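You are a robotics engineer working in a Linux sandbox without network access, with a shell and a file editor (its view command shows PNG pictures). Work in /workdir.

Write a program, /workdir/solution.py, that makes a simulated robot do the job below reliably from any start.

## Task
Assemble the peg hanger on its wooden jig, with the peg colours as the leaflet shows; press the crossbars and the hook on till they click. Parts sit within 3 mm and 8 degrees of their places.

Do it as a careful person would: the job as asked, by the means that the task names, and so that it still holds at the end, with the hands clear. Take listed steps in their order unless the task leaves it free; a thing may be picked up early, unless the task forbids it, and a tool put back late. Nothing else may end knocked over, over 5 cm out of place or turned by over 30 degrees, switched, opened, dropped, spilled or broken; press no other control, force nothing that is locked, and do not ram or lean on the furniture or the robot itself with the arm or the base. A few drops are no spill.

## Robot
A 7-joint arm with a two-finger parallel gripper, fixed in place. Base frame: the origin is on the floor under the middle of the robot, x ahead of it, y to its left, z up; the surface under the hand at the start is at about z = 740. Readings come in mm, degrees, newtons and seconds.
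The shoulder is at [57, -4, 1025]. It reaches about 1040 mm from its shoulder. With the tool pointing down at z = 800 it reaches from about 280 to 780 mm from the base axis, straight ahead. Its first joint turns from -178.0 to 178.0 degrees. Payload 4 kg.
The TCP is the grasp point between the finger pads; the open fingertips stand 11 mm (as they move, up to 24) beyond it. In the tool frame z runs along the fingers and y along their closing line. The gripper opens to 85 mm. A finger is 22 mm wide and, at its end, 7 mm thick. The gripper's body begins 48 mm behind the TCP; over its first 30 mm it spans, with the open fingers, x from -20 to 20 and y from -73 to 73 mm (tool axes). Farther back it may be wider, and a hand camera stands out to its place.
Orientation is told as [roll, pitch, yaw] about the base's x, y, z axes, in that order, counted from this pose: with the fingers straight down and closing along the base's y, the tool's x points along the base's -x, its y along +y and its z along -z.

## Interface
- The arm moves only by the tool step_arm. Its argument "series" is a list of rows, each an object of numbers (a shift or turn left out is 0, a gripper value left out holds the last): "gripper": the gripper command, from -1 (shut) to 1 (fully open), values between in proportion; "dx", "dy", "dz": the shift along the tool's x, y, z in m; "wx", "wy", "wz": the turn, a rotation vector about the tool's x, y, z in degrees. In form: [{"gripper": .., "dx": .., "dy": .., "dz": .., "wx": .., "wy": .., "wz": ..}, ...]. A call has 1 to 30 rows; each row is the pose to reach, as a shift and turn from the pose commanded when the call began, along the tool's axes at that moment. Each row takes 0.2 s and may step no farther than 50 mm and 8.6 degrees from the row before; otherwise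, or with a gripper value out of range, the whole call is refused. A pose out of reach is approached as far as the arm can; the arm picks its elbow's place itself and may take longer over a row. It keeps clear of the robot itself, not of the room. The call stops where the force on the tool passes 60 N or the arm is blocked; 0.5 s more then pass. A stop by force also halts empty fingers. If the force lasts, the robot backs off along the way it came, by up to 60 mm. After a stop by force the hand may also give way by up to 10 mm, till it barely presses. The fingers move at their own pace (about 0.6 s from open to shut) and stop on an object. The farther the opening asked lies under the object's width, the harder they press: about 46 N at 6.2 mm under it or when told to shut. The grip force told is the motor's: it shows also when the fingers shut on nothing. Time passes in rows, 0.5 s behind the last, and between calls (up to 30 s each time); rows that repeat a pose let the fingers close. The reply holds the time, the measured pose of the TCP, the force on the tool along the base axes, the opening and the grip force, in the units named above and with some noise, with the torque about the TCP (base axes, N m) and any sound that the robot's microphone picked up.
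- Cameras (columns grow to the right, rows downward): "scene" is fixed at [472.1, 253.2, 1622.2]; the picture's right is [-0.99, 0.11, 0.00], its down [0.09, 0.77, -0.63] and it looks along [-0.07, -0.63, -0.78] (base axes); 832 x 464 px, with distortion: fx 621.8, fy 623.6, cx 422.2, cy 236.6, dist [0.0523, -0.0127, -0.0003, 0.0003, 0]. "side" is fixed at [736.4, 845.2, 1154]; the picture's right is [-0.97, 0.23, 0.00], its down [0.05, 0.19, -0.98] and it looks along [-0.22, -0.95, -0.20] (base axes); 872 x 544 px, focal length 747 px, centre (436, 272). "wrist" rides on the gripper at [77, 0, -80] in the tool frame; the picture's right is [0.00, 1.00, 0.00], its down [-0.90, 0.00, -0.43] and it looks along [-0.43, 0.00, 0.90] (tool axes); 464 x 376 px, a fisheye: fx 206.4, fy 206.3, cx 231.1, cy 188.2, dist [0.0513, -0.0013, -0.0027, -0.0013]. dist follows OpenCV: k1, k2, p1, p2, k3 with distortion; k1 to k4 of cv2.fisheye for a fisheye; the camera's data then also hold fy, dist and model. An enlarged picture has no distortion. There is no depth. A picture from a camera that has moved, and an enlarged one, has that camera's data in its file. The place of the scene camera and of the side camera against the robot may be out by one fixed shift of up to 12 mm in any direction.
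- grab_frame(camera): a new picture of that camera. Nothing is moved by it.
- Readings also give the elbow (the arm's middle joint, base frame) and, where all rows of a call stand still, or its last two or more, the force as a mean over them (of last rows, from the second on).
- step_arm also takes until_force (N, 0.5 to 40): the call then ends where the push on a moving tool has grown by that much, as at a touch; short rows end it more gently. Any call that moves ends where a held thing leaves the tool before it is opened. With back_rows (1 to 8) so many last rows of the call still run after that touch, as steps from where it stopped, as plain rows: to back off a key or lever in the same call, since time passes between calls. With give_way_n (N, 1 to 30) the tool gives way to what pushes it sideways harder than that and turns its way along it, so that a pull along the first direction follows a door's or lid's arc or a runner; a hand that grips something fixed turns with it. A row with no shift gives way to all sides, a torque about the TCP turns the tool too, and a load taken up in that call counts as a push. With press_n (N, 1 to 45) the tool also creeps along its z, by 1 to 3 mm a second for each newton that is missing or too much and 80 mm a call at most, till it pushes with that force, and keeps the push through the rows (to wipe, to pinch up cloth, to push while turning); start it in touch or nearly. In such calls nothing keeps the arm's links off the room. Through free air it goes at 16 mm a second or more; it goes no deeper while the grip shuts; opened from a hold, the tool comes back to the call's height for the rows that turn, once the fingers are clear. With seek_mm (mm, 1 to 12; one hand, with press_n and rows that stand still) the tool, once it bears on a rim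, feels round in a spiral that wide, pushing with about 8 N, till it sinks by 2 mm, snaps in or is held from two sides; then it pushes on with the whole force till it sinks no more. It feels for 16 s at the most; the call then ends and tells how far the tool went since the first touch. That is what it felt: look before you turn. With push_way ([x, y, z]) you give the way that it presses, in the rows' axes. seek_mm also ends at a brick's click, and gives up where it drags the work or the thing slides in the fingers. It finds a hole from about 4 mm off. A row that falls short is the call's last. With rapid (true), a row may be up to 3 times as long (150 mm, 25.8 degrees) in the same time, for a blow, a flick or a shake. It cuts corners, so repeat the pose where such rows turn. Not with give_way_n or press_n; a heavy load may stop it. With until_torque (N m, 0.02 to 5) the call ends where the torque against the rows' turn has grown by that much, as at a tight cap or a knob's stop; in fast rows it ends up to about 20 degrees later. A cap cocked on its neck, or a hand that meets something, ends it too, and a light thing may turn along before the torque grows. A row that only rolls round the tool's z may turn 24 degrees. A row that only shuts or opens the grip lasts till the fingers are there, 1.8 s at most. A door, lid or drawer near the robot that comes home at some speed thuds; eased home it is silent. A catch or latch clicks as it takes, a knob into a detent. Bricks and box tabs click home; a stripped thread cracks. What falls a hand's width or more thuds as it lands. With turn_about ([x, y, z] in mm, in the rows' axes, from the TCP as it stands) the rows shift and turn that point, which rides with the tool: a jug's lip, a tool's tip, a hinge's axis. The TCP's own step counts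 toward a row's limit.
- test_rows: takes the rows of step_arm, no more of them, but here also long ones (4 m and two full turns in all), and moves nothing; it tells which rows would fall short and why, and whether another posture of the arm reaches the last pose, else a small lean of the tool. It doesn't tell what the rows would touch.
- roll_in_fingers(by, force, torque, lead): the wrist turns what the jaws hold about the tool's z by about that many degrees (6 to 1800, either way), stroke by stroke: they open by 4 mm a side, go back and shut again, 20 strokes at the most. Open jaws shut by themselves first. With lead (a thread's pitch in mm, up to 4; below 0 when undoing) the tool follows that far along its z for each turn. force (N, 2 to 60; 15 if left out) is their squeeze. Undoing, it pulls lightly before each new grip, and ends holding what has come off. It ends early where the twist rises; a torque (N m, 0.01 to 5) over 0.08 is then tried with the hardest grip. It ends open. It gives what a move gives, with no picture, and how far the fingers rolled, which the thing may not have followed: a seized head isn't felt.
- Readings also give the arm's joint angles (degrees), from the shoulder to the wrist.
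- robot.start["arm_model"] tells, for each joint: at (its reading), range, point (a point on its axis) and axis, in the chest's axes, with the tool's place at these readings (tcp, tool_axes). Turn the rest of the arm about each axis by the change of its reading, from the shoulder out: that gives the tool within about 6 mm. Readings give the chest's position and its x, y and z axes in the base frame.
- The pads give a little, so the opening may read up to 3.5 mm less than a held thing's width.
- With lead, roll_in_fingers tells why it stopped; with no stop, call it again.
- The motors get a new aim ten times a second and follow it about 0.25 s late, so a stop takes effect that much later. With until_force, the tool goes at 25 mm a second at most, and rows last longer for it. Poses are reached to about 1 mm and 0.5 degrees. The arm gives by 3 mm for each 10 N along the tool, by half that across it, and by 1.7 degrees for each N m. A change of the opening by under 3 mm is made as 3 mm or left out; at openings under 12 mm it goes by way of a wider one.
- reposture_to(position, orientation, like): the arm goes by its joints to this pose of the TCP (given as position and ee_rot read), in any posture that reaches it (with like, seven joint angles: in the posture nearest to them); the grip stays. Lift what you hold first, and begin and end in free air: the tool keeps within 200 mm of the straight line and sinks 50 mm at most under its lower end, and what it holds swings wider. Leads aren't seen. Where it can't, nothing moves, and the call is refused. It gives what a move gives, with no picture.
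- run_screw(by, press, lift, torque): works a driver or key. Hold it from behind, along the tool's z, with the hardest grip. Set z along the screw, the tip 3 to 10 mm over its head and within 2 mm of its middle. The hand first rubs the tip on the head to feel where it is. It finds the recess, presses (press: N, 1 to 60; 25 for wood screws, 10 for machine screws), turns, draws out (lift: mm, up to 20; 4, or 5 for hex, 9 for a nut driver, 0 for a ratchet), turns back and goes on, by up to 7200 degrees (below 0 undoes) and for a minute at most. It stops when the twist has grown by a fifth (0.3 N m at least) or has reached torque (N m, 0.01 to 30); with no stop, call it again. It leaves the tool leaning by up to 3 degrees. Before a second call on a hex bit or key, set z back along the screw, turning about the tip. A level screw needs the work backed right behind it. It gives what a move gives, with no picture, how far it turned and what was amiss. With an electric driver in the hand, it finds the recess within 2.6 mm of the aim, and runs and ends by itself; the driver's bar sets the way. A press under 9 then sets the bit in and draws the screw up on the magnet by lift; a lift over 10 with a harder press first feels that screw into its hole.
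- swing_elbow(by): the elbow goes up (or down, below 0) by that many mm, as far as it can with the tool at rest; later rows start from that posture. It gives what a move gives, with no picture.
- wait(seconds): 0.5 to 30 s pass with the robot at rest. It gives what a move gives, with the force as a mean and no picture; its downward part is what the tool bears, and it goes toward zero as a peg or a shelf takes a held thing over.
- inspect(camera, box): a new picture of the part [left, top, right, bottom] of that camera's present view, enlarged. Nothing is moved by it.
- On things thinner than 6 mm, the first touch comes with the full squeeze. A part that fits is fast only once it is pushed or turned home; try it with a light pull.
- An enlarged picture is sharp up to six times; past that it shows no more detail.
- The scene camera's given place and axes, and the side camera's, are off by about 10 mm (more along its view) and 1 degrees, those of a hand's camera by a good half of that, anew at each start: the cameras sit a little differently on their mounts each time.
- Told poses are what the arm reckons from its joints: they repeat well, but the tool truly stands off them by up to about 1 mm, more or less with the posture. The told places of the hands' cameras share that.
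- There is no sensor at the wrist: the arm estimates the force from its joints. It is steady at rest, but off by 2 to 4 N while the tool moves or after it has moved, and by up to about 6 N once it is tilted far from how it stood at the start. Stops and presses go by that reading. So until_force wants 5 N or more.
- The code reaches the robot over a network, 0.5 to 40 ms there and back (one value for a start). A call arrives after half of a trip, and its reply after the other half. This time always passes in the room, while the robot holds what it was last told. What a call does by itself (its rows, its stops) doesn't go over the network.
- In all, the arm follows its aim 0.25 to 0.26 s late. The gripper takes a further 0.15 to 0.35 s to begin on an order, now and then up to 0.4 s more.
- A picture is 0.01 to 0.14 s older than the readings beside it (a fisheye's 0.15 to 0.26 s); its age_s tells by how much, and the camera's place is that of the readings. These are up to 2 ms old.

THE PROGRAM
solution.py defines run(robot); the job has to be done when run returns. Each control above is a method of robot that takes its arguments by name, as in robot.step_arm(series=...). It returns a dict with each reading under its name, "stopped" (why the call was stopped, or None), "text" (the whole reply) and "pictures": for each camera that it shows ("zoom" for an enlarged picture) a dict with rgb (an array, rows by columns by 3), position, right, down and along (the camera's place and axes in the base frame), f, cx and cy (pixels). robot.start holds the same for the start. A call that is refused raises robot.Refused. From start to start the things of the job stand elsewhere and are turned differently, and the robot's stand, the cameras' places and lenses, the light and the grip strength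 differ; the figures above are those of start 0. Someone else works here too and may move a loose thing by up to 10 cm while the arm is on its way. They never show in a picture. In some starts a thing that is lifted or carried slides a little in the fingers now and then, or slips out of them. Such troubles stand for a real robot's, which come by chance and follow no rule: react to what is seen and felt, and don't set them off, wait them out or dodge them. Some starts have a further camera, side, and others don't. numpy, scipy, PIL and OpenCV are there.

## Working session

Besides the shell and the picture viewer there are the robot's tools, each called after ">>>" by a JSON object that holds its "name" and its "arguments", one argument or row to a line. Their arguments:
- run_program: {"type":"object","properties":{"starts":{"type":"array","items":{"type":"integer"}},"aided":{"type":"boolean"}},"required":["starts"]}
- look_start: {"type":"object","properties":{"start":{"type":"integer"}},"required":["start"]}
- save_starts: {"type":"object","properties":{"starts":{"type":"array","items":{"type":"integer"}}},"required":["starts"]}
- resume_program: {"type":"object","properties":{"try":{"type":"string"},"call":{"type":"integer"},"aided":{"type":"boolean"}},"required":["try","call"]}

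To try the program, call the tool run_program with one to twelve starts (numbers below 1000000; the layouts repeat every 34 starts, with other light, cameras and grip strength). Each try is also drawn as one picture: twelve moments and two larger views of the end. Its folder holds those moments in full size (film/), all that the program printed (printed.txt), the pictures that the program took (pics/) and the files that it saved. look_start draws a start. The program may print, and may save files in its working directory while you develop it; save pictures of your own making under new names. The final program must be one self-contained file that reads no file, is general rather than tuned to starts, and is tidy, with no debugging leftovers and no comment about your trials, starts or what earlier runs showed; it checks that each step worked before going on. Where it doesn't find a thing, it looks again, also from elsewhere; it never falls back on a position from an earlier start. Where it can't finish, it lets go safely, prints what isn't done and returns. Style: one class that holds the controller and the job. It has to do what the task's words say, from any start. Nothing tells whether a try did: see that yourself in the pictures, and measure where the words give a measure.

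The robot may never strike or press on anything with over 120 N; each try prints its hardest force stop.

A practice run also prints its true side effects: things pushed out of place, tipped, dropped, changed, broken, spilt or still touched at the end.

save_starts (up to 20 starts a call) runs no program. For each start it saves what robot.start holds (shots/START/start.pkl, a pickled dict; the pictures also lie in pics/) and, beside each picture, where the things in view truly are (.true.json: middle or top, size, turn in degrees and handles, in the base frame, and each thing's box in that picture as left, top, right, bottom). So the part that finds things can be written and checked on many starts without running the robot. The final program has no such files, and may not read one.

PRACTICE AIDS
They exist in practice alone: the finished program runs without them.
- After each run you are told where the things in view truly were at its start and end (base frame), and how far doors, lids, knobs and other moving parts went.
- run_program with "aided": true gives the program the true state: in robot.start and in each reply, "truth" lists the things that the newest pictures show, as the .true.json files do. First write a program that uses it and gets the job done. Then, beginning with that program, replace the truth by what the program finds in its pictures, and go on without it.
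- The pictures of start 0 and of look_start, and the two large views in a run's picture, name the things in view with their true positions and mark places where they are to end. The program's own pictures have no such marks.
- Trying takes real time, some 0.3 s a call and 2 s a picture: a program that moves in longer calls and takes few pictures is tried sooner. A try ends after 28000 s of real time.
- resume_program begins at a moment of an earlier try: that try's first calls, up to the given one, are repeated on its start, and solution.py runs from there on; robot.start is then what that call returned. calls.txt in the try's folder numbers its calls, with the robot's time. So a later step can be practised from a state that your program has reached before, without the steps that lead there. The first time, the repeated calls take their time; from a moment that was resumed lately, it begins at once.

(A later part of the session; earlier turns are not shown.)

View /workdir/v/m_scene_0.png

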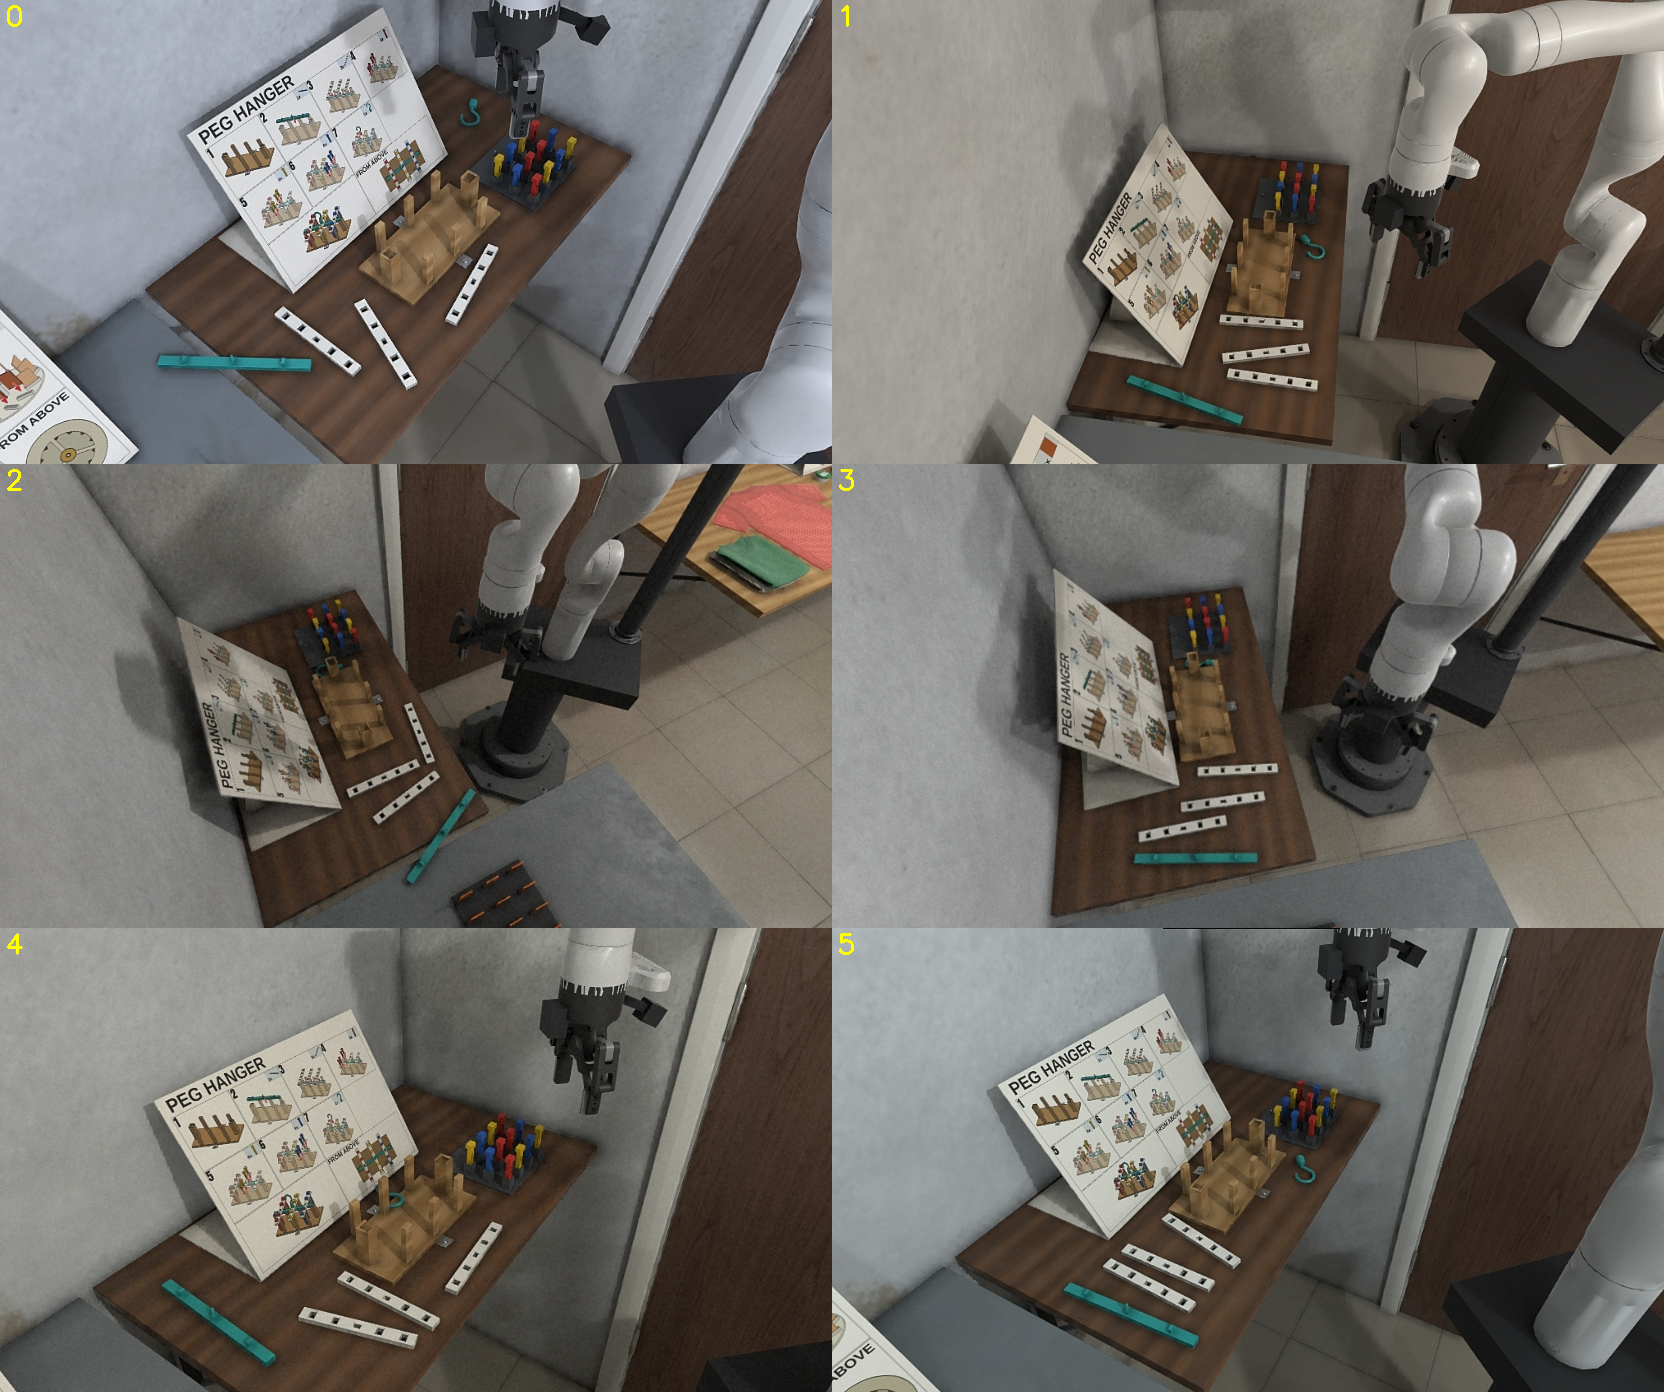

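View /workdir/v/m_scene_6.png

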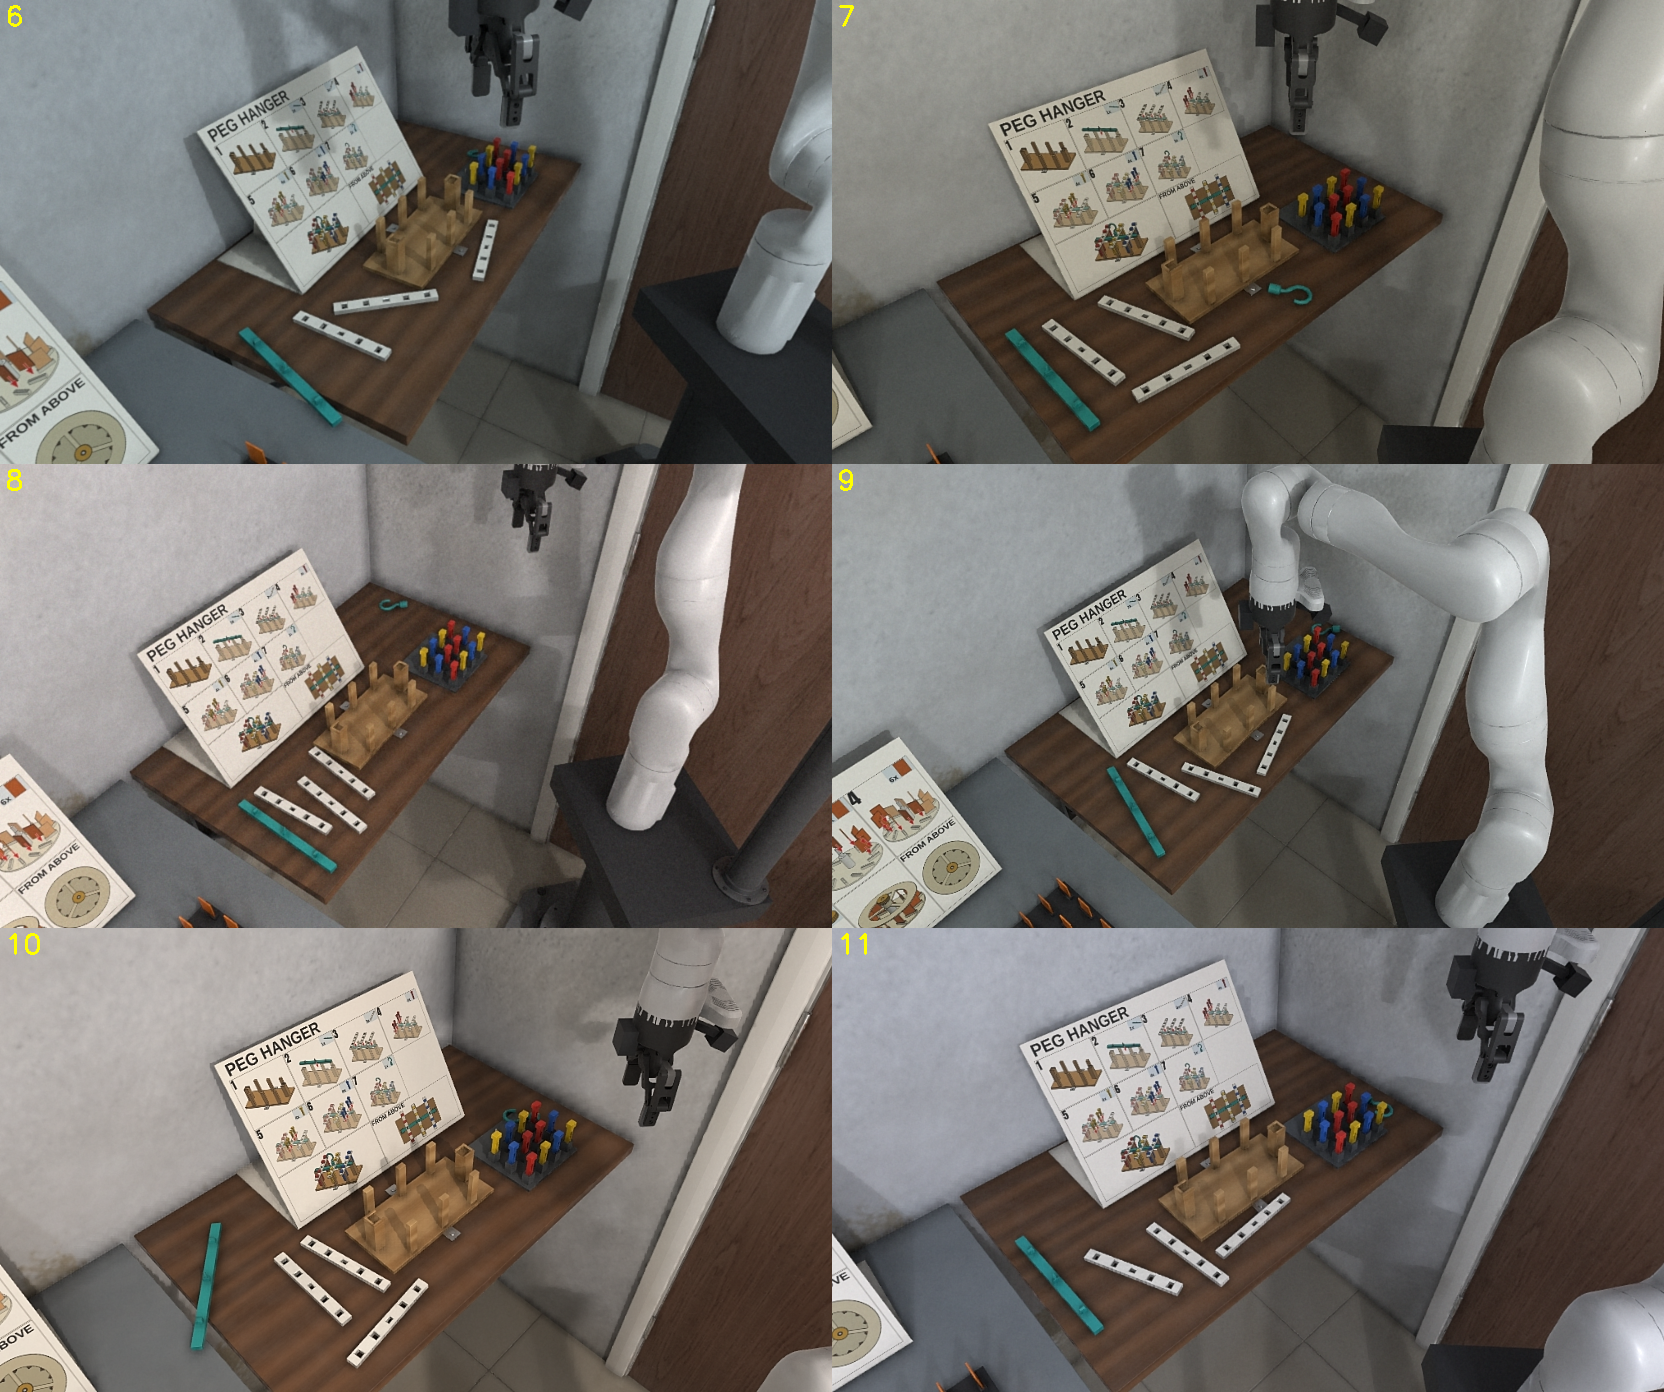

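```bash
cd /workdir; python3 -c "
import json,glob,collections
for s in range(34):
    T={}
    for f in glob.glob(f'shots/{s}/pics/*.true.json'):
        for t in json.load(open(f))['things']:
            T[(t['name'],tuple(t['centre']))]=t
    c=collections.Counter(k[0] for k in T)
    print(s,{k:v for k,v in c.items() if ('peg' not in k or v!=4)}, set((t['name'][-5:],tuple(t['size']),tuple(t['foot_top_z'])) for t in T.values()) if s<3 else '')
    print('    ',[(t['name'][-5:],[int(x) for x in t['centre']],int(t['yaw'])) for t in T.values() if 'peg' not in t['name']], [(t['centre'],t['yaw']) for t in T.values() if 'peg' in t['name']][:1])
"
```

```text
0 {'hanger spine': 1, 'white crossbar': 3} {('d peg', (16.0, 12.0, 66.0), (746.0, 812.0)), ('w peg', (16.0, 12.0, 66.0), (746.0, 812.0)), ('ssbar', (19.0, 170.0, 8.0), (740.0, 748.0)), ('spine', (230.0, 16.0, 29.0), (740.0, 769.0)), ('e peg', (16.0, 12.0, 66.0), (746.0, 812.0))}
     [('spine', [721, -228, 754], 172), ('ssbar', [339, -333, 744], -34), ('ssbar', [493, -238, 744], -155), ('ssbar', [598, -254, 744], -135)] [([202.0, -555.0, 779.0], -135.0)]
1 {'hanger spine': 1, 'white crossbar': 3} {('d peg', (16.0, 12.0, 66.0), (746.0, 812.0)), ('w peg', (16.0, 12.0, 66.0), (746.0, 812.0)), ('ssbar', (19.0, 170.0, 8.0), (740.0, 748.0)), ('spine', (230.0, 16.0, 29.0), (740.0, 769.0)), ('e peg', (16.0, 12.0, 66.0), (746.0, 812.0))}
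     [('spine', [742, -298, 754], 121), ('ssbar', [520, -355, 744], -132), ('ssbar', [559, -289, 744], -118), ('ssbar', [586, -235, 744], -136)] [([237.0, -590.0, 779.0], -135.0)]
2 {'hanger spine': 1, 'white crossbar': 3} {('d peg', (16.0, 12.0, 66.0), (746.0, 812.0)), ('w peg', (16.0, 12.0, 66.0), (746.0, 812.0)), ('ssbar', (19.0, 170.0, 8.0), (740.0, 748.0)), ('spine', (230.0, 16.0, 29.0), (740.0, 769.0)), ('e peg', (16.0, 12.0, 66.0), (746.0, 812.0))}
     [('spine', [653, -160, 754], -18), ('ssbar', [441, -283, 744], -52), ('ssbar', [578, -321, 744], -136), ('ssbar', [602, -256, 744], -123)] [([237.0, -590.0, 779.0], -135.0)]
3 {'hanger spine': 1, 'white crossbar': 3} 
     [('spine', [809, -162, 754], 124), ('ssbar', [616, -201, 744], 37), ('ssbar', [690, -185, 744], -138), ('ssbar', [779, -218, 744], -135)] [([343.0, -484.0, 779.0], -135.0)]
4 {'hanger spine': 1, 'white crossbar': 3} 
     [('spine', [803, -317, 754], 132), ('ssbar', [411, -371, 744], -40), ('ssbar', [562, -308, 744], -134), ('ssbar', [609, -265, 744], -118)] [([308.0, -590.0, 779.0], -135.0)]
5 {'hanger spine': 1, 'white crossbar': 3} 
     [('spine', [655, -220, 754], -42), ('ssbar', [523, -334, 744], -146), ('ssbar', [586, -291, 744], -134), ('ssbar', [620, -265, 744], -137)] [([237.0, -590.0, 779.0], -135.0)]
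6 {'hanger spine': 1, 'white crossbar': 3} 
     [('spine', [747, -115, 754], 119), ('ssbar', [371, -300, 744], -30), ('ssbar', [578, -217, 744], 85), ('ssbar', [661, -166, 744], -135)] [([272.0, -484.0, 779.0], -135.0)]
7 {'hanger spine': 1, 'white crossbar': 3} 
     [('spine', [632, -194, 754], -43), ('ssbar', [515, -310, 744], -114), ('ssbar', [435, -213, 744], -53), ('ssbar', [597, -241, 744], -127)] [([202.0, -555.0, 779.0], -135.0)]
8 {'hanger spine': 1, 'white crossbar': 3} 
     [('spine', [699, -71, 754], -48), ('ssbar', [586, -193, 744], -144), ('ssbar', [613, -122, 744], -143), ('ssbar', [684, -123, 744], -133)] [([308.0, -449.0, 779.0], -135.0)]
9 {'hanger spine': 1, 'white crossbar': 3} 
     [('spine', [641, -248, 754], 117), ('ssbar', [346, -388, 744], 153), ('ssbar', [586, -315, 744], -127), ('ssbar', [468, -305, 744], 63)] [([237.0, -590.0, 779.0], -135.0)]
10 {'hanger spine': 1, 'white crossbar': 3} 
     [('spine', [770, -325, 754], 96), ('ssbar', [558, -357, 744], -124), ('ssbar', [607, -311, 744], -135), ('ssbar', [483, -250, 744], 142)] [([237.0, -590.0, 779.0], -135.0)]
11 {'hanger spine': 1, 'white crossbar': 3} 
     [('spine', [731, -212, 754], -44), ('ssbar', [425, -337, 744], 139), ('ssbar', [536, -274, 744], -128), ('ssbar', [617, -236, 744], 69)] [([272.0, -555.0, 779.0], -135.0)]
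12 {'hanger spine': 1, 'white crossbar': 3} 
     [('spine', [735, -242, 754], -64), ('ssbar', [591, -378, 744], -135), ('ssbar', [626, -343, 744], -135), ('ssbar', [661, -307, 744], -135)] [([272.0, -626.0, 779.0], -135.0)]
13 {'hanger spine': 1, 'white crossbar': 3} 
     [('spine', [672, -111, 754], 152), ('ssbar', [506, -267, 744], -129), ('ssbar', [565, -234, 744], -130), ('ssbar', [588, -183, 744], -134)] [([237.0, -520.0, 779.0], -135.0)]
14 {'hanger spine': 1, 'white crossbar': 3} 
     [('spine', [646, -101, 754], 137), ('ssbar', [318, -291, 744], -22), ('ssbar', [549, -140, 744], -128), ('ssbar', [626, -131, 744], -135)] [([237.0, -449.0, 779.0], -135.0)]
15 {'hanger spine': 1, 'white crossbar': 3} 
     [('spine', [789, -200, 754], 132), ('ssbar', [440, -287, 744], 160), ('ssbar', [582, -230, 744], -138), ('ssbar', [659, -215, 744], -124)] [([308.0, -520.0, 779.0], -135.0)]
16 {'hanger spine': 1, 'white crossbar': 3} 
     [('spine', [736, -246, 754], -41), ('ssbar', [598, -347, 744], -117), ('ssbar', [647, -297, 744], -138), ('ssbar', [682, -268, 744], -136)] [([308.0, -590.0, 779.0], -135.0)]
17 {'hanger spine': 1, 'white crossbar': 3} 
     [('spine', [613, -253, 754], -44), ('ssbar', [510, -318, 744], -139), ('ssbar', [559, -271, 744], -131), ('ssbar', [359, -275, 744], -40)] [([202.0, -555.0, 779.0], -135.0)]
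18 {'hanger spine': 1, 'white crossbar': 3} 
     [('spine', [537, -169, 754], -47), ('ssbar', [249, -342, 744], -42), ('ssbar', [439, -276, 744], -142), ('ssbar', [565, -277, 744], 53)] [([131.0, -555.0, 779.0], -135.0)]
19 {'hanger spine': 1, 'white crossbar': 3} 
     [('spine', [744, -119, 754], 171), ('ssbar', [633, -283, 744], -134), ('ssbar', [661, -237, 744], -135), ('ssbar', [545, -174, 744], -57)] [([308.0, -520.0, 779.0], -135.0)]
20 {'hanger spine': 1, 'white crossbar': 3} 
     [('spine', [747, -153, 754], -45), ('ssbar', [520, -261, 744], 131), ('ssbar', [659, -234, 744], -137), ('ssbar', [681, -170, 744], -138)] [([308.0, -520.0, 779.0], -135.0)]
21 {'hanger spine': 1, 'white crossbar': 3} 
     [('spine', [824, -255, 754], -54), ('ssbar', [590, -290, 744], -128), ('ssbar', [657, -273, 744], -126), ('ssbar', [712, -231, 744], -137)] [([343.0, -555.0, 779.0], -135.0)]
22 {'hanger spine': 1, 'white crossbar': 3} 
     [('spine', [634, -282, 754], -48), ('ssbar', [478, -316, 744], -135), ('ssbar', [540, -322, 744], -135), ('ssbar', [576, -290, 744], -140)] [([202.0, -626.0, 779.0], -135.0)]
23 {'hanger spine': 1, 'white crossbar': 3} 
     [('spine', [617, -198, 754], -43), ('ssbar', [505, -261, 744], 46), ('ssbar', [690, -212, 744], 43), ('ssbar', [548, -219, 744], -118)] [([166.0, -520.0, 779.0], -135.0)]
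24 {'hanger spine': 1, 'white crossbar': 3} 
     [('spine', [816, -181, 754], 166), ('ssbar', [620, -315, 744], -133), ('ssbar', [659, -275, 744], -137), ('ssbar', [688, -243, 744], -139)] [([343.0, -555.0, 779.0], -135.0)]
25 {'hanger spine': 1, 'white crossbar': 3} 
     [('spine', [732, -220, 754], -40), ('ssbar', [537, -261, 744], -131), ('ssbar', [306, -358, 744], 149), ('ssbar', [614, -211, 744], 47)] [([237.0, -520.0, 779.0], -135.0)]
26 {'hanger spine': 1, 'white crossbar': 3} 
     [('spine', [676, -101, 754], 131), ('ssbar', [533, -195, 744], -130), ('ssbar', [374, -190, 744], 137), ('ssbar', [598, -94, 744], -139)] [([237.0, -449.0, 779.0], -135.0)]
27 {'hanger spine': 1, 'white crossbar': 3} 
     [('spine', [854, -280, 754], -39), ('ssbar', [614, -268, 744], 52), ('ssbar', [660, -249, 744], -135), ('ssbar', [750, -257, 744], -140)] [([343.0, -555.0, 779.0], -135.0)]
28 {'hanger spine': 1, 'white crossbar': 3} 
     [('spine', [776, -345, 754], -40), ('ssbar', [589, -382, 744], -149), ('ssbar', [385, -422, 744], 128), ('ssbar', [618, -276, 744], -133)] [([272.0, -626.0, 779.0], -135.0)]
29 {'hanger spine': 1, 'white crossbar': 3} 
     [('spine', [750, -187, 754], -52), ('ssbar', [638, -274, 744], -135), ('ssbar', [692, -251, 744], -133), ('ssbar', [732, -237, 744], -135)] [([343.0, -555.0, 779.0], -135.0)]
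30 {'hanger spine': 1, 'white crossbar': 3} 
     [('spine', [598, -219, 754], -33), ('ssbar', [545, -361, 744], -117), ('ssbar', [430, -285, 744], 148), ('ssbar', [591, -307, 744], -135)] [([202.0, -626.0, 779.0], -135.0)]
31 {'hanger spine': 1, 'white crossbar': 3} 
     [('spine', [709, -301, 754], -34), ('ssbar', [525, -343, 744], -141), ('ssbar', [563, -284, 744], -137), ('ssbar', [328, -407, 744], -40)] [([237.0, -590.0, 779.0], -135.0)]
32 {'hanger spine': 1, 'white crossbar': 3} 
     [('spine', [683, -235, 754], -49), ('ssbar', [571, -384, 744], -126), ('ssbar', [615, -350, 744], -139), ('ssbar', [653, -272, 744], -139)] [([272.0, -626.0, 779.0], -135.0)]
33 {'hanger spine': 1, 'white crossbar': 3} 
     [('spine', [732, -237, 754], -45), ('ssbar', [571, -312, 744], 37), ('ssbar', [761, -218, 744], 46), ('ssbar', [710, -297, 744], -137)] [([308.0, -590.0, 779.0], -135.0)]
```

```bash
cd /workdir; cat > dev/base.py <<'E'
import numpy as np, cv2, pickle
from scipy.spatial.transform import Rotation as Rot
R0=np.diag([-1.,1,-1])
def rpy2R(r): return Rot.from_euler('xyz',r,degrees=True).as_matrix()@R0
def R2rpy(R): return Rot.from_matrix(R@R0).as_euler('xyz',degrees=True)
def down(yaw,tilt=0):
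    return Rot.from_euler('z',yaw,degrees=True).as_matrix()@R0@Rot.from_euler('y',tilt,degrees=True).as_matrix()
class B:
    def __init__(s,robot):
        s.r=robot; s.last=robot.start
        s.p=np.array(robot.start['position'],float); s.R=rpy2R(robot.start['ee_rot']); s.n=0; s.log=[]
    def go(s,p,R=None,g=None,v=45,w=8,hold=0,**kw):
        p=np.array(p,float); R=s.R if R is None else R
        d=s.R.T@(p-s.p); rv=Rot.from_matrix(s.R.T@R).as_rotvec(degrees=True)
        n=max(1,int(np.ceil(max(np.linalg.norm(d)/v,np.linalg.norm(rv)/w))))
        if n+hold>30:
            s.go((p+s.p)/2,s.R@Rot.from_rotvec(rv/2,degrees=True).as_matrix(),g,v,w,**kw); return s.go(p,R,g,v,w,hold,**kw)
        rows=[]
        for i in range(1,n+1+hold):
            t=min(1,i/n)
            row=dict(zip(['dx','dy','dz','wx','wy','wz'],map(float,list(d*t/1000)+list(rv*t))))
            if g is not None: row['gripper']=g/42.5-1
            rows.append(row)
        o=s.r.step_arm(series=rows,**kw); s.last=o
        if o['stopped'] or kw:
            s.p=np.array(o['position'],float); s.R=rpy2R(o['ee_rot'])
        else: s.p,s.R=p,R
        print('go',np.round(p,1),'->',o['position'],o['ee_rot'],o['wrist_force'],o['opening'],o['stopped'],o['joint angles'],list(o.get('pictures',{})))
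        return o
    def keep(s,name,o):
        pickle.dump(o,open(name+'.pkl','wb'))
    def zoom(s,name,cam,box):
        o=s.r.inspect(camera=cam,box=[int(b) for b in box]); s.keep(name,o); 
        print(name,{k:(v if k!='rgb' else v.shape) for k,v in o['pictures']['zoom'].items()})
        return o
    def grab(s,name,cam='wrist'):
        o=s.r.grab_frame(camera=cam); s.keep(name,o); return o
E
cat dev/base.py > solution.py; cat >> solution.py <<'E'
def run(robot):
    b=B(robot)
    o=b.zoom('z0','scene',[180,0,460,300]); print(o['text'])
    b.zoom('z1','scene',[345,160,515,310])
    o=b.go([330,-400,1000],down(-45,-20)); print(o['text'])
    o=b.grab('g0'); print(o['text'])
    b.zoom('z2','wrist',[130,100,330,300])
    b.go([400,-450,950],down(-45,0))
    b.grab('g1')
    b.zoom('z3','wrist',[130,40,330,240])
E
```

```text
(no output)
```

>>> {"name": "run_program", "arguments": {
  "starts": [0],
  "aided": true
}}

```text
start 0: the program ran to its end; ended at 3 s after 8 calls; force stops 0; side effects: none; picture: runs/003_start0/film.png
truly, at the start (base frame, mm): hanger spine middle [721.0, -228.0, 754.0], turned 172.0 degrees; red peg middle [202.0, -555.0, 779.0], turned -135.0 degrees; red peg middle [202.0, -498.0, 779.0], turned -135.0 degrees; red peg middle [173.0, -640.0, 779.0], turned -135.0 degrees; red peg middle [173.0, -583.0, 779.0], turned -135.0 degrees; yellow peg middle [117.0, -583.0, 779.0], turned -135.0 degrees; yellow peg middle [258.0, -555.0, 779.0], turned -135.0 degrees; yellow peg middle [173.0, -527.0, 779.0], turned -135.0 degrees; yellow peg middle [202.0, -612.0, 779.0], turned -135.0 degrees; blue peg middle [230.0, -583.0, 779.0], turned -135.0 degrees; blue peg middle [145.0, -555.0, 779.0],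 turned -135.0 degrees; blue peg middle [230.0, -527.0, 779.0], turned -135.0 degrees; blue peg middle [145.0, -612.0, 779.0], turned -135.0 degrees; white crossbar middle [339.0, -333.0, 744.0], turned -34.0 degrees; white crossbar middle [493.0, -238.0, 744.0], turned -155.0 degrees; white crossbar middle [598.0, -254.0, 744.0], turned -135.0 degrees
truly, at the end (base frame, mm): hanger spine middle [721.0, -228.0, 754.0], turned 172.0 degrees; red peg middle [202.0, -555.0, 779.0], turned -135.0 degrees; red peg middle [202.0, -498.0, 779.0], turned -135.0 degrees; red peg middle [173.0, -640.0, 779.0], turned -135.0 degrees; red peg middle [173.0, -583.0, 779.0], turned -135.0 degrees; yellow peg middle [117.0, -583.0, 779.0], turned -135.0 degrees; yellow peg middle [258.0, -555.0, 779.0], turned -135.0 degrees; yellow peg middle [173.0, -527.0, 779.0], turned -135.0 degrees; yellow peg middle [202.0, -612.0, 779.0], turned -135.0 degrees; blue peg middle [230.0, -583.0, 779.0], turned -135.0 degrees; blue peg middle [145.0, -555.0, 779.0], turned -135.0 degrees; blue peg middle [230.0, -527.0, 779.0], turned -135.0 degrees; blue peg middle [145.0, -612.0, 779.0], turned -135.0 degrees; white crossbar middle [339.0, -333.0, 744.0], turned -34.0 degrees; white crossbar middle [493.0, -238.0, 744.0], turned -155.0 degrees; white crossbar middle [598.0, -254.0, 744.0], turned -135.0 degrees
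z0 {'position': array([ 472.1,  253.2, 1622.2]), 'right': array([-0.9935,  0.1137,  0.    ]), 'down': array([ 0.0882,  0.7702, -0.6316]), 'along': array([-0.0718, -0.6275, -0.7753]), 'f': 964.0, 'cx': 572.9, 'cy': 362.8, 'age_s': 0.118, 'rgb': (461, 832, 3)}
1.55 times; it has an f, cx and cy of its own
z1 {'position': array([ 472.1,  253.2, 1622.2]), 'right': array([-0.9935,  0.1137,  0.    ]), 'down': array([ 0.0882,  0.7702, -0.6316]), 'along': array([-0.0718, -0.6275, -0.7753]), 'f': 1916.9, 'cx': 392.0, 'cy': 235.2, 'age_s': 0.071, 'rgb': (461, 832, 3)}
go [ 330. -400. 1000.] -> [329.4, -400.1, 999.7] [0.1, -20.2, -45.1] [-0.1, 1.3, 0.2] 85.1 None [-36.8, 14.1, 28.2, 104.4, -18.3, 45.2, -151.0] []
clock: 2.0
position: [329.4, -400.1, 999.7]
ee_rot: [0.1, -20.2, -45.1]
wrist_force: [-0.1, 1.3, 0.2]
wrist_torque: [-0.23, 0.13, 0.06]
opening: 85.1
finger_force: 0.0
joint angles: [-36.8, 14.1, 28.2, 104.4, -18.3, 45.2, -151.0]
elbow: [141.0, -68.1, 1432.2]
joints allow a turn about the tool's z of: [60.0, -360.0]
chest position: [0.3, -0.0, 1024.6]
chest axes: [[1.0, 0.0, 0.0], [0.0, 1.0, 0.0], [0.0, 0.0, 1.0]]
taken
z2 {'position': array([ 259.5, -328.9, 1047.9]), 'right': array([0.7071, 0.7071, 0.0022]), 'down': array([ 0.4928, -0.4951,  0.7156]), 'along': array([ 0.5071, -0.5048, -0.6985]), 'f': 405.6, 'cx': 234.9, 'cy': 200.5, 'age_s': 0.187, 'rgb': (464, 464, 3)}
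go [ 400. -450.  950.] -> [399.8, -450.5, 950.8] [-0.1, 0.3, -44.8] [0.5, 0.1, 0.3] 85.1 None [-38.8, 40.5, 28.1, 68.5, -18.3, 75.5, -159.1] []
z3 {'position': array([ 346.3, -396.1, 1030.7]), 'right': array([ 7.037e-01,  7.105e-01, -4.000e-04]), 'down': array([ 0.6431, -0.6368,  0.4254]), 'along': array([ 0.3021, -0.2996, -0.9049]), 'f': 373.4, 'cx': 234.9, 'cy': 352.8, 'age_s': 0.202, 'rgb': (464, 464, 3)}
```

```bash
cd /workdir; ls -R runs/003_start0; cat runs/003_start0/calls.txt; python3 - <<'E'
import cv2,glob,numpy as np
fs=sorted(glob.glob('runs/003_start0/pics/*.png'));print(fs)
ims=[cv2.imread(f) for f in fs if '000_' not in f]
def pad(i,w):
    o=np.zeros((464,w,3),np.uint8);o[:i.shape[0],:i.shape[1]]=i;return o
cv2.imwrite('v/a.png',np.vstack([np.hstack([pad(i,928) for i in ims[:2]]),np.hstack([pad(i,464) for i in ims[2:6]])]))
E
```

```text
runs/003_start0:
calls.txt
film
film.png
g0.pkl
g1.pkl
pics
printed.txt
solution.py
z0.pkl
z1.pkl
z2.pkl
z3.pkl

runs/003_start0/film:
00_0s.png
01_0s.png
02_0s.png
03_0s.png
04_0s.png
05_0s.png
06_3s.png
07_3s.png
08_3s.png
09_3s.png
10_3s.png
11_3s.png

runs/003_start0/pics:
000_scene.json
000_scene.png
000_side.json
000_side.png
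000_wrist.json
000_wrist.png
001_zoom.json
001_zoom.png
002_zoom.json
002_zoom.png
004_wrist.json
004_wrist.png
005_zoom.json
005_zoom.png
007_wrist.json
007_wrist.png
008_zoom.json
008_zoom.png
1 0.1 s inspect
2 0.1 s inspect
3 2.0 s step_arm
4 2.0 s grab_frame
5 2.0 s inspect
6 3.2 s step_arm
7 3.2 s grab_frame
8 3.2 s inspect
['runs/003_start0/pics/000_scene.png', 'runs/003_start0/pics/000_side.png', 'runs/003_start0/pics/000_wrist.png', 'runs/003_start0/pics/001_zoom.png', 'runs/003_start0/pics/002_zoom.png', 'runs/003_start0/pics/004_wrist.png', 'runs/003_start0/pics/005_zoom.png', 'runs/003_start0/pics/007_wrist.png', 'runs/003_start0/pics/008_zoom.png']
```

View /workdir/v/a.png

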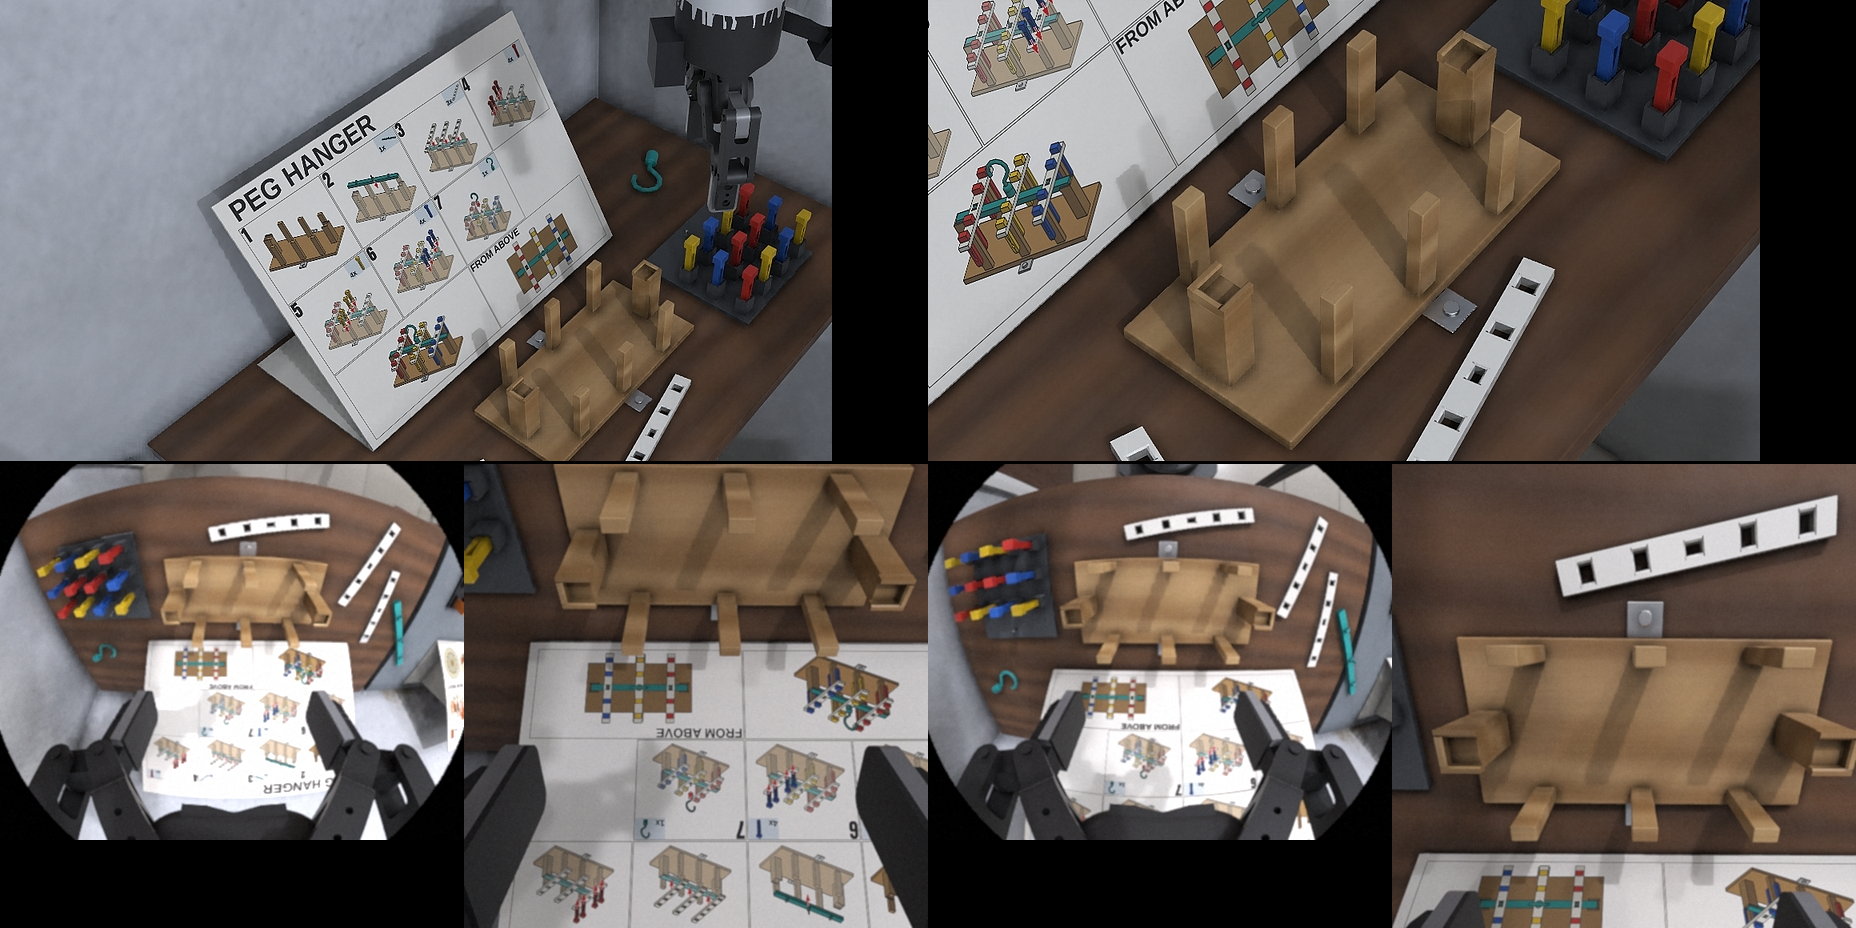

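```bash
cd /workdir; cat >> dev/base.py <<'E'
    def px(s,cam,P):
        v=np.atleast_2d(P)-cam['position']; c=np.stack([v@cam['right'],v@cam['down'],v@cam['along']],1)
        if cam.get('model')=='fisheye':
            r=np.hypot(c[:,0],c[:,1]); th=np.arctan2(r,c[:,2]); k=cam['dist']
            td=th*(1+k[0]*th**2+k[1]*th**4+k[2]*th**6+k[3]*th**8); m=c[:,:2]*(td/np.maximum(r,1e-9))[:,None]
        else:
            m=c[:,:2]/c[:,2:]
            if cam.get('model')=='radial':
                k=cam['dist']; r2=(m**2).sum(1,keepdims=True); m=m*(1+k[0]*r2+k[1]*r2**2)
        return m*[cam['f'],cam.get('fy',cam['f'])]+[cam['cx'],cam['cy']]
    def wcam(s):
        R=rpy2R(s.last['ee_rot']); p=np.array(s.last['position'])
        c=dict(s.r.start['pictures']['wrist']); R1=rpy2R(s.r.start['ee_rot']); p1=np.array(s.r.start['position'])
        for k in ['right','down','along']: c[k]=R@R1.T@c[k]
        c['position']=p+R@R1.T@(c['position']-p1); return c
    def at(s,name,P,half,cam='wrist'):
        c=s.wcam() if cam=='wrist' else s.r.start['pictures'][cam]
        u=s.px(c,np.array(P,float))[0]; return s.zoom(name,cam,[u[0]-half,u[1]-half,u[0]+half,u[1]+half])
E
cat dev/base.py > solution.py; cat >> solution.py <<'E'
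def run(robot):
    b=B(robot)
    for i,(u,v) in enumerate([(248,160),(300,122),(345,90),(385,62),(283,207),(327,168),(368,140),(327,228),(400,168)]):
        b.zoom(f'l{i}','scene',[u-45,v-35,u+45,v+35])
    # spine
    b.go([560,-250,1000],down(0))
    b.go([700,-228,860],down(0))
    b.at('s0',[721,-228,754],100)
    b.at('s1',[721,-228,764],35)
    b.at('s2',[721-69,-228+10,764],35)
    b.go([700,-200,860],down(-90))
    b.at('s3',[721,-228,754],130)
    b.at('s4',[721,-228,764],38)
    b.go([721,-130,830],down(-90,-25))
    b.at('s5',[721,-228,754],130)
    b.at('s6',[721,-228,764],38)
    b.at('s7',[721-69,-228+10,764],38)
    b.go([493,-238,860],down(-45))
    b.go([493+20,-238-20,800],down(-45))
    b.at('c0',[493,-238,748],120)
    b.at('c1',[493,-238,748],38)
    b.go([400,-400,950],down(-45))
    b.go([220,-520,950],down(-100))
    b.grab('g0')
    b.go([250,-620,900],down(-100))
    b.grab('g1')
    b.at('p0',[200,-570,800],100)
    b.at('p1',[230,-527,800],38)
E
cat > dev/show.py <<'E'
import cv2,pickle,sys,numpy as np,glob,os
run=sys.argv[1]; cols=int(sys.argv[2]); ims=[]
run=sorted(glob.glob(f'runs/{run}*'))[0]
for n in sys.argv[3:]:
    f=f'{run}/{n}.pkl'
    if os.path.exists(f): im=list(pickle.load(open(f,'rb'))['pictures'].values())[-1]['rgb'][:,:,::-1].copy()
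    else: im=cv2.imread(sorted(glob.glob(f'{run}/pics/{n}*.png')+glob.glob(f'{run}/{n}*.png')+glob.glob(f'{run}/{n}*.jpg'))[0])
    cv2.putText(im,n,(5,20),0,0.6,(0,255,255),2); ims.append(im)
H=max(i.shape[0] for i in ims);W=max(i.shape[1] for i in ims)
while len(ims)%cols: ims.append(np.zeros((H,W,3),np.uint8))
def pad(i):
    o=np.zeros((H,W,3),np.uint8);o[:i.shape[0],:i.shape[1]]=i;return o
cv2.imwrite('v/a.png',np.vstack([np.hstack([pad(i) for i in ims[k:k+cols]]) for k in range(0,len(ims),cols)]))
E
```

```text
(no output)
```

>>> {"name": "run_program", "arguments": {
  "starts": [0]
}}

```text
start 0: the program crashed; ended at 13 s after 24 calls; force stops 1, the hardest at 62 N; side effects: hanger leaflet is still touched; picture: runs/004_start0/film.png
truly, at the start (base frame, mm): hanger spine middle [721.0, -228.0, 754.0], turned 172.0 degrees; red peg middle [202.0, -555.0, 779.0], turned -135.0 degrees; red peg middle [202.0, -498.0, 779.0], turned -135.0 degrees; red peg middle [173.0, -640.0, 779.0], turned -135.0 degrees; red peg middle [173.0, -583.0, 779.0], turned -135.0 degrees; yellow peg middle [117.0, -583.0, 779.0], turned -135.0 degrees; yellow peg middle [258.0, -555.0, 779.0], turned -135.0 degrees; yellow peg middle [173.0, -527.0, 779.0], turned -135.0 degrees; yellow peg middle [202.0, -612.0, 779.0], turned -135.0 degrees; blue peg middle [230.0, -583.0, 779.0], turned -135.0 degrees; blue peg middle [145.0, -555.0, 779.0], turned -135.0 degrees; blue peg middle [230.0, -527.0, 779.0], turned -135.0 degrees; blue peg middle [145.0, -612.0, 779.0], turned -135.0 degrees; white crossbar middle [339.0, -333.0, 744.0], turned -34.0 degrees; white crossbar middle [493.0, -238.0, 744.0], turned -155.0 degrees; white crossbar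 middle [598.0, -254.0, 744.0], turned -135.0 degrees
truly, at the end (base frame, mm): hanger spine middle [721.0, -228.0, 754.0], turned 172.0 degrees; red peg middle [202.0, -555.0, 779.0], turned -135.0 degrees; red peg middle [202.0, -498.0, 779.0], turned -135.0 degrees; red peg middle [173.0, -640.0, 779.0], turned -135.0 degrees; red peg middle [173.0, -583.0, 779.0], turned -135.0 degrees; yellow peg middle [117.0, -583.0, 779.0], turned -135.0 degrees; yellow peg middle [258.0, -555.0, 779.0], turned -135.0 degrees; yellow peg middle [173.0, -527.0, 779.0], turned -135.0 degrees; yellow peg middle [202.0, -612.0, 779.0], turned -135.0 degrees; blue peg middle [230.0, -583.0, 779.0], turned -135.0 degrees; blue peg middle [145.0, -555.0, 779.0], turned -135.0 degrees; blue peg middle [230.0, -527.0, 779.0], turned -135.0 degrees; blue peg middle [145.0, -612.0, 779.0], turned -135.0 degrees; white crossbar middle [339.0, -333.0, 744.0], turned -34.0 degrees; white crossbar middle [493.0, -238.0, 744.0], turned -155.0 degrees; white crossbar middle [598.0, -254.0, 744.0], turned -135.0 degrees
9.5]), 'right': array([0.6209, 0.7839, 0.0036]), 'down': array([ 0.7064, -0.5613,  0.4312]), 'along': array([ 0.34  , -0.2652, -0.9022]), 'f': 1224.6, 'cx': 213.8, 'cy': 134.1, 'age_s': 0.202, 'rgb': (464, 464, 3)}
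go [ 721. -130.  830.] -> [658.0, -156.4, 830.9] [0.1, -25.2, -38.5] [1.6, -0.5, -0.1] 85.1 None [31.0, 86.5, 103.9, 95.7, -96.5, 80.9, -153.2] []
s5 {'position': array([576.7, -91.7, 870. ]), 'right': array([0.6199, 0.7847, 0.0011]), 'down': array([ 0.4967, -0.3935,  0.7735]), 'along': array([ 0.6074, -0.479 , -0.6337]), 'f': 254.9, 'cx': 273.2, 'cy': 160.5, 'age_s': 0.187, 'rgb': (464, 464, 3)}
s6 {'position': array([576.8, -91.5, 870. ]), 'right': array([0.6197, 0.7848, 0.0009]), 'down': array([ 0.4973, -0.3936,  0.7731]), 'along': array([ 0.6072, -0.4787, -0.6342]), 'f': 1183.2, 'cx': 336.9, 'cy': -4.5, 'age_s': 0.217, 'rgb': (464, 464, 3)}
s7 {'position': array([576.8, -91.4, 870. ]), 'right': array([0.6197, 0.7849, 0.0008]), 'down': array([ 0.4976, -0.3937,  0.7729]), 'along': array([ 0.607 , -0.4786, -0.6345]), 'f': 1132.8, 'cx': 596.9, 'cy': 202.8, 'age_s': 0.204, 'rgb': (464, 464, 3)}
go [ 493. -238.  860.] -> [600.9, -401.8, 860.1] [0.3, -0.1, 6.7] [0.2, 1.8, -1.5] 85.1 None [-17.3, 78.4, 97.1, 42.7, -87.4, 103.6, -112.3] []
go [ 513. -258.  800.] -> [615.2, -406.5, 836.0] [-4.2, -1.2, 3.3] [-2.0, 3.8, 2.4] 84.8 stopped in row 2: the force on the tool passed its limit at 62 N (the readings are from after the stop); the commanded pose is now the measured one [-13.9, 80.7, 97.4, 47.1, -87.4, 97.4, -114.9] []
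Traceback (most recent call last):
  File "solution.py", line 75, in run
    b.at('c0',[493,-238,748],120)
    ~~~~^^^^^^^^^^^^^^^^^^^^^^^^^
  File "solution.py", line 55, in at
    u=s.px(c,np.array(P,float))[0]; return s.zoom(name,cam,[u[0]-half,u[1]-half,u[0]+half,u[1]+half])
                                           ~~~~~~^^^^^^^^^^^^^^^^^^^^^^^^^^^^^^^^^^^^^^^^^^^^^^^^^^^^
  File "solution.py", line 33, in zoom
    o=s.r.inspect(camera=cam,box=[int(b) for b in box]); s.keep(name,o);
Refused: -39 is not a number from 0 to 376
```

```bash
cd /workdir; grep ^go runs/004_start0/printed.txt; python3 dev/show.py 004 3 l0 l1 l2 l3 l4 l5 l6 l7 l8; python3 -c "
import cv2;i=cv2.imread('v/a.png');print(i.shape);cv2.imwrite('v/b.png',cv2.resize(i,None,fx=.8,fy=.8,interpolation=cv2.INTER_AREA))";python3 dev/show.py 004 4 s0 s1 s2 s3 s4 s5 s6 s7
```

```text
go [ 560. -250. 1000.] -> [559.1, -250.8, 1000.5] [0.1, 0.1, 0.0] [0.1, 0.3, -1.4] 85.1 None [-18.0, 36.6, 17.5, 64.0, -10.5, 80.9, -146.1] []
go [ 700. -228.  860.] -> [699.9, -229.1, 860.7] [0.0, 0.2, 0.0] [-0.5, -1.3, 0.1] 85.1 None [-15.4, 61.9, 15.3, 38.3, -13.5, 81.1, -155.0] []
go [ 700. -200.  860.] -> [698.8, -216.2, 860.0] [0.2, 0.0, -38.5] [0.2, -1.5, -1.4] 85.1 None [0.8, 78.4, 97.2, 42.9, -87.4, 103.3, -175.3] []
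go [ 721. -130.  830.] -> [658.0, -156.4, 830.9] [0.1, -25.2, -38.5] [1.6, -0.5, -0.1] 85.1 None [31.0, 86.5, 103.9, 95.7, -96.5, 80.9, -153.2] []
go [ 493. -238.  860.] -> [600.9, -401.8, 860.1] [0.3, -0.1, 6.7] [0.2, 1.8, -1.5] 85.1 None [-17.3, 78.4, 97.1, 42.7, -87.4, 103.6, -112.3] []
go [ 513. -258.  800.] -> [615.2, -406.5, 836.0] [-4.2, -1.2, 3.3] [-2.0, 3.8, 2.4] 84.8 stopped in row 2: the force on the tool passed its limit at 62 N (the readings are from after the stop); the commanded pose is now the measured one [-13.9, 80.7, 97.4, 47.1, -87.4, 97.4, -114.9] []
(1383, 2496, 3)
```

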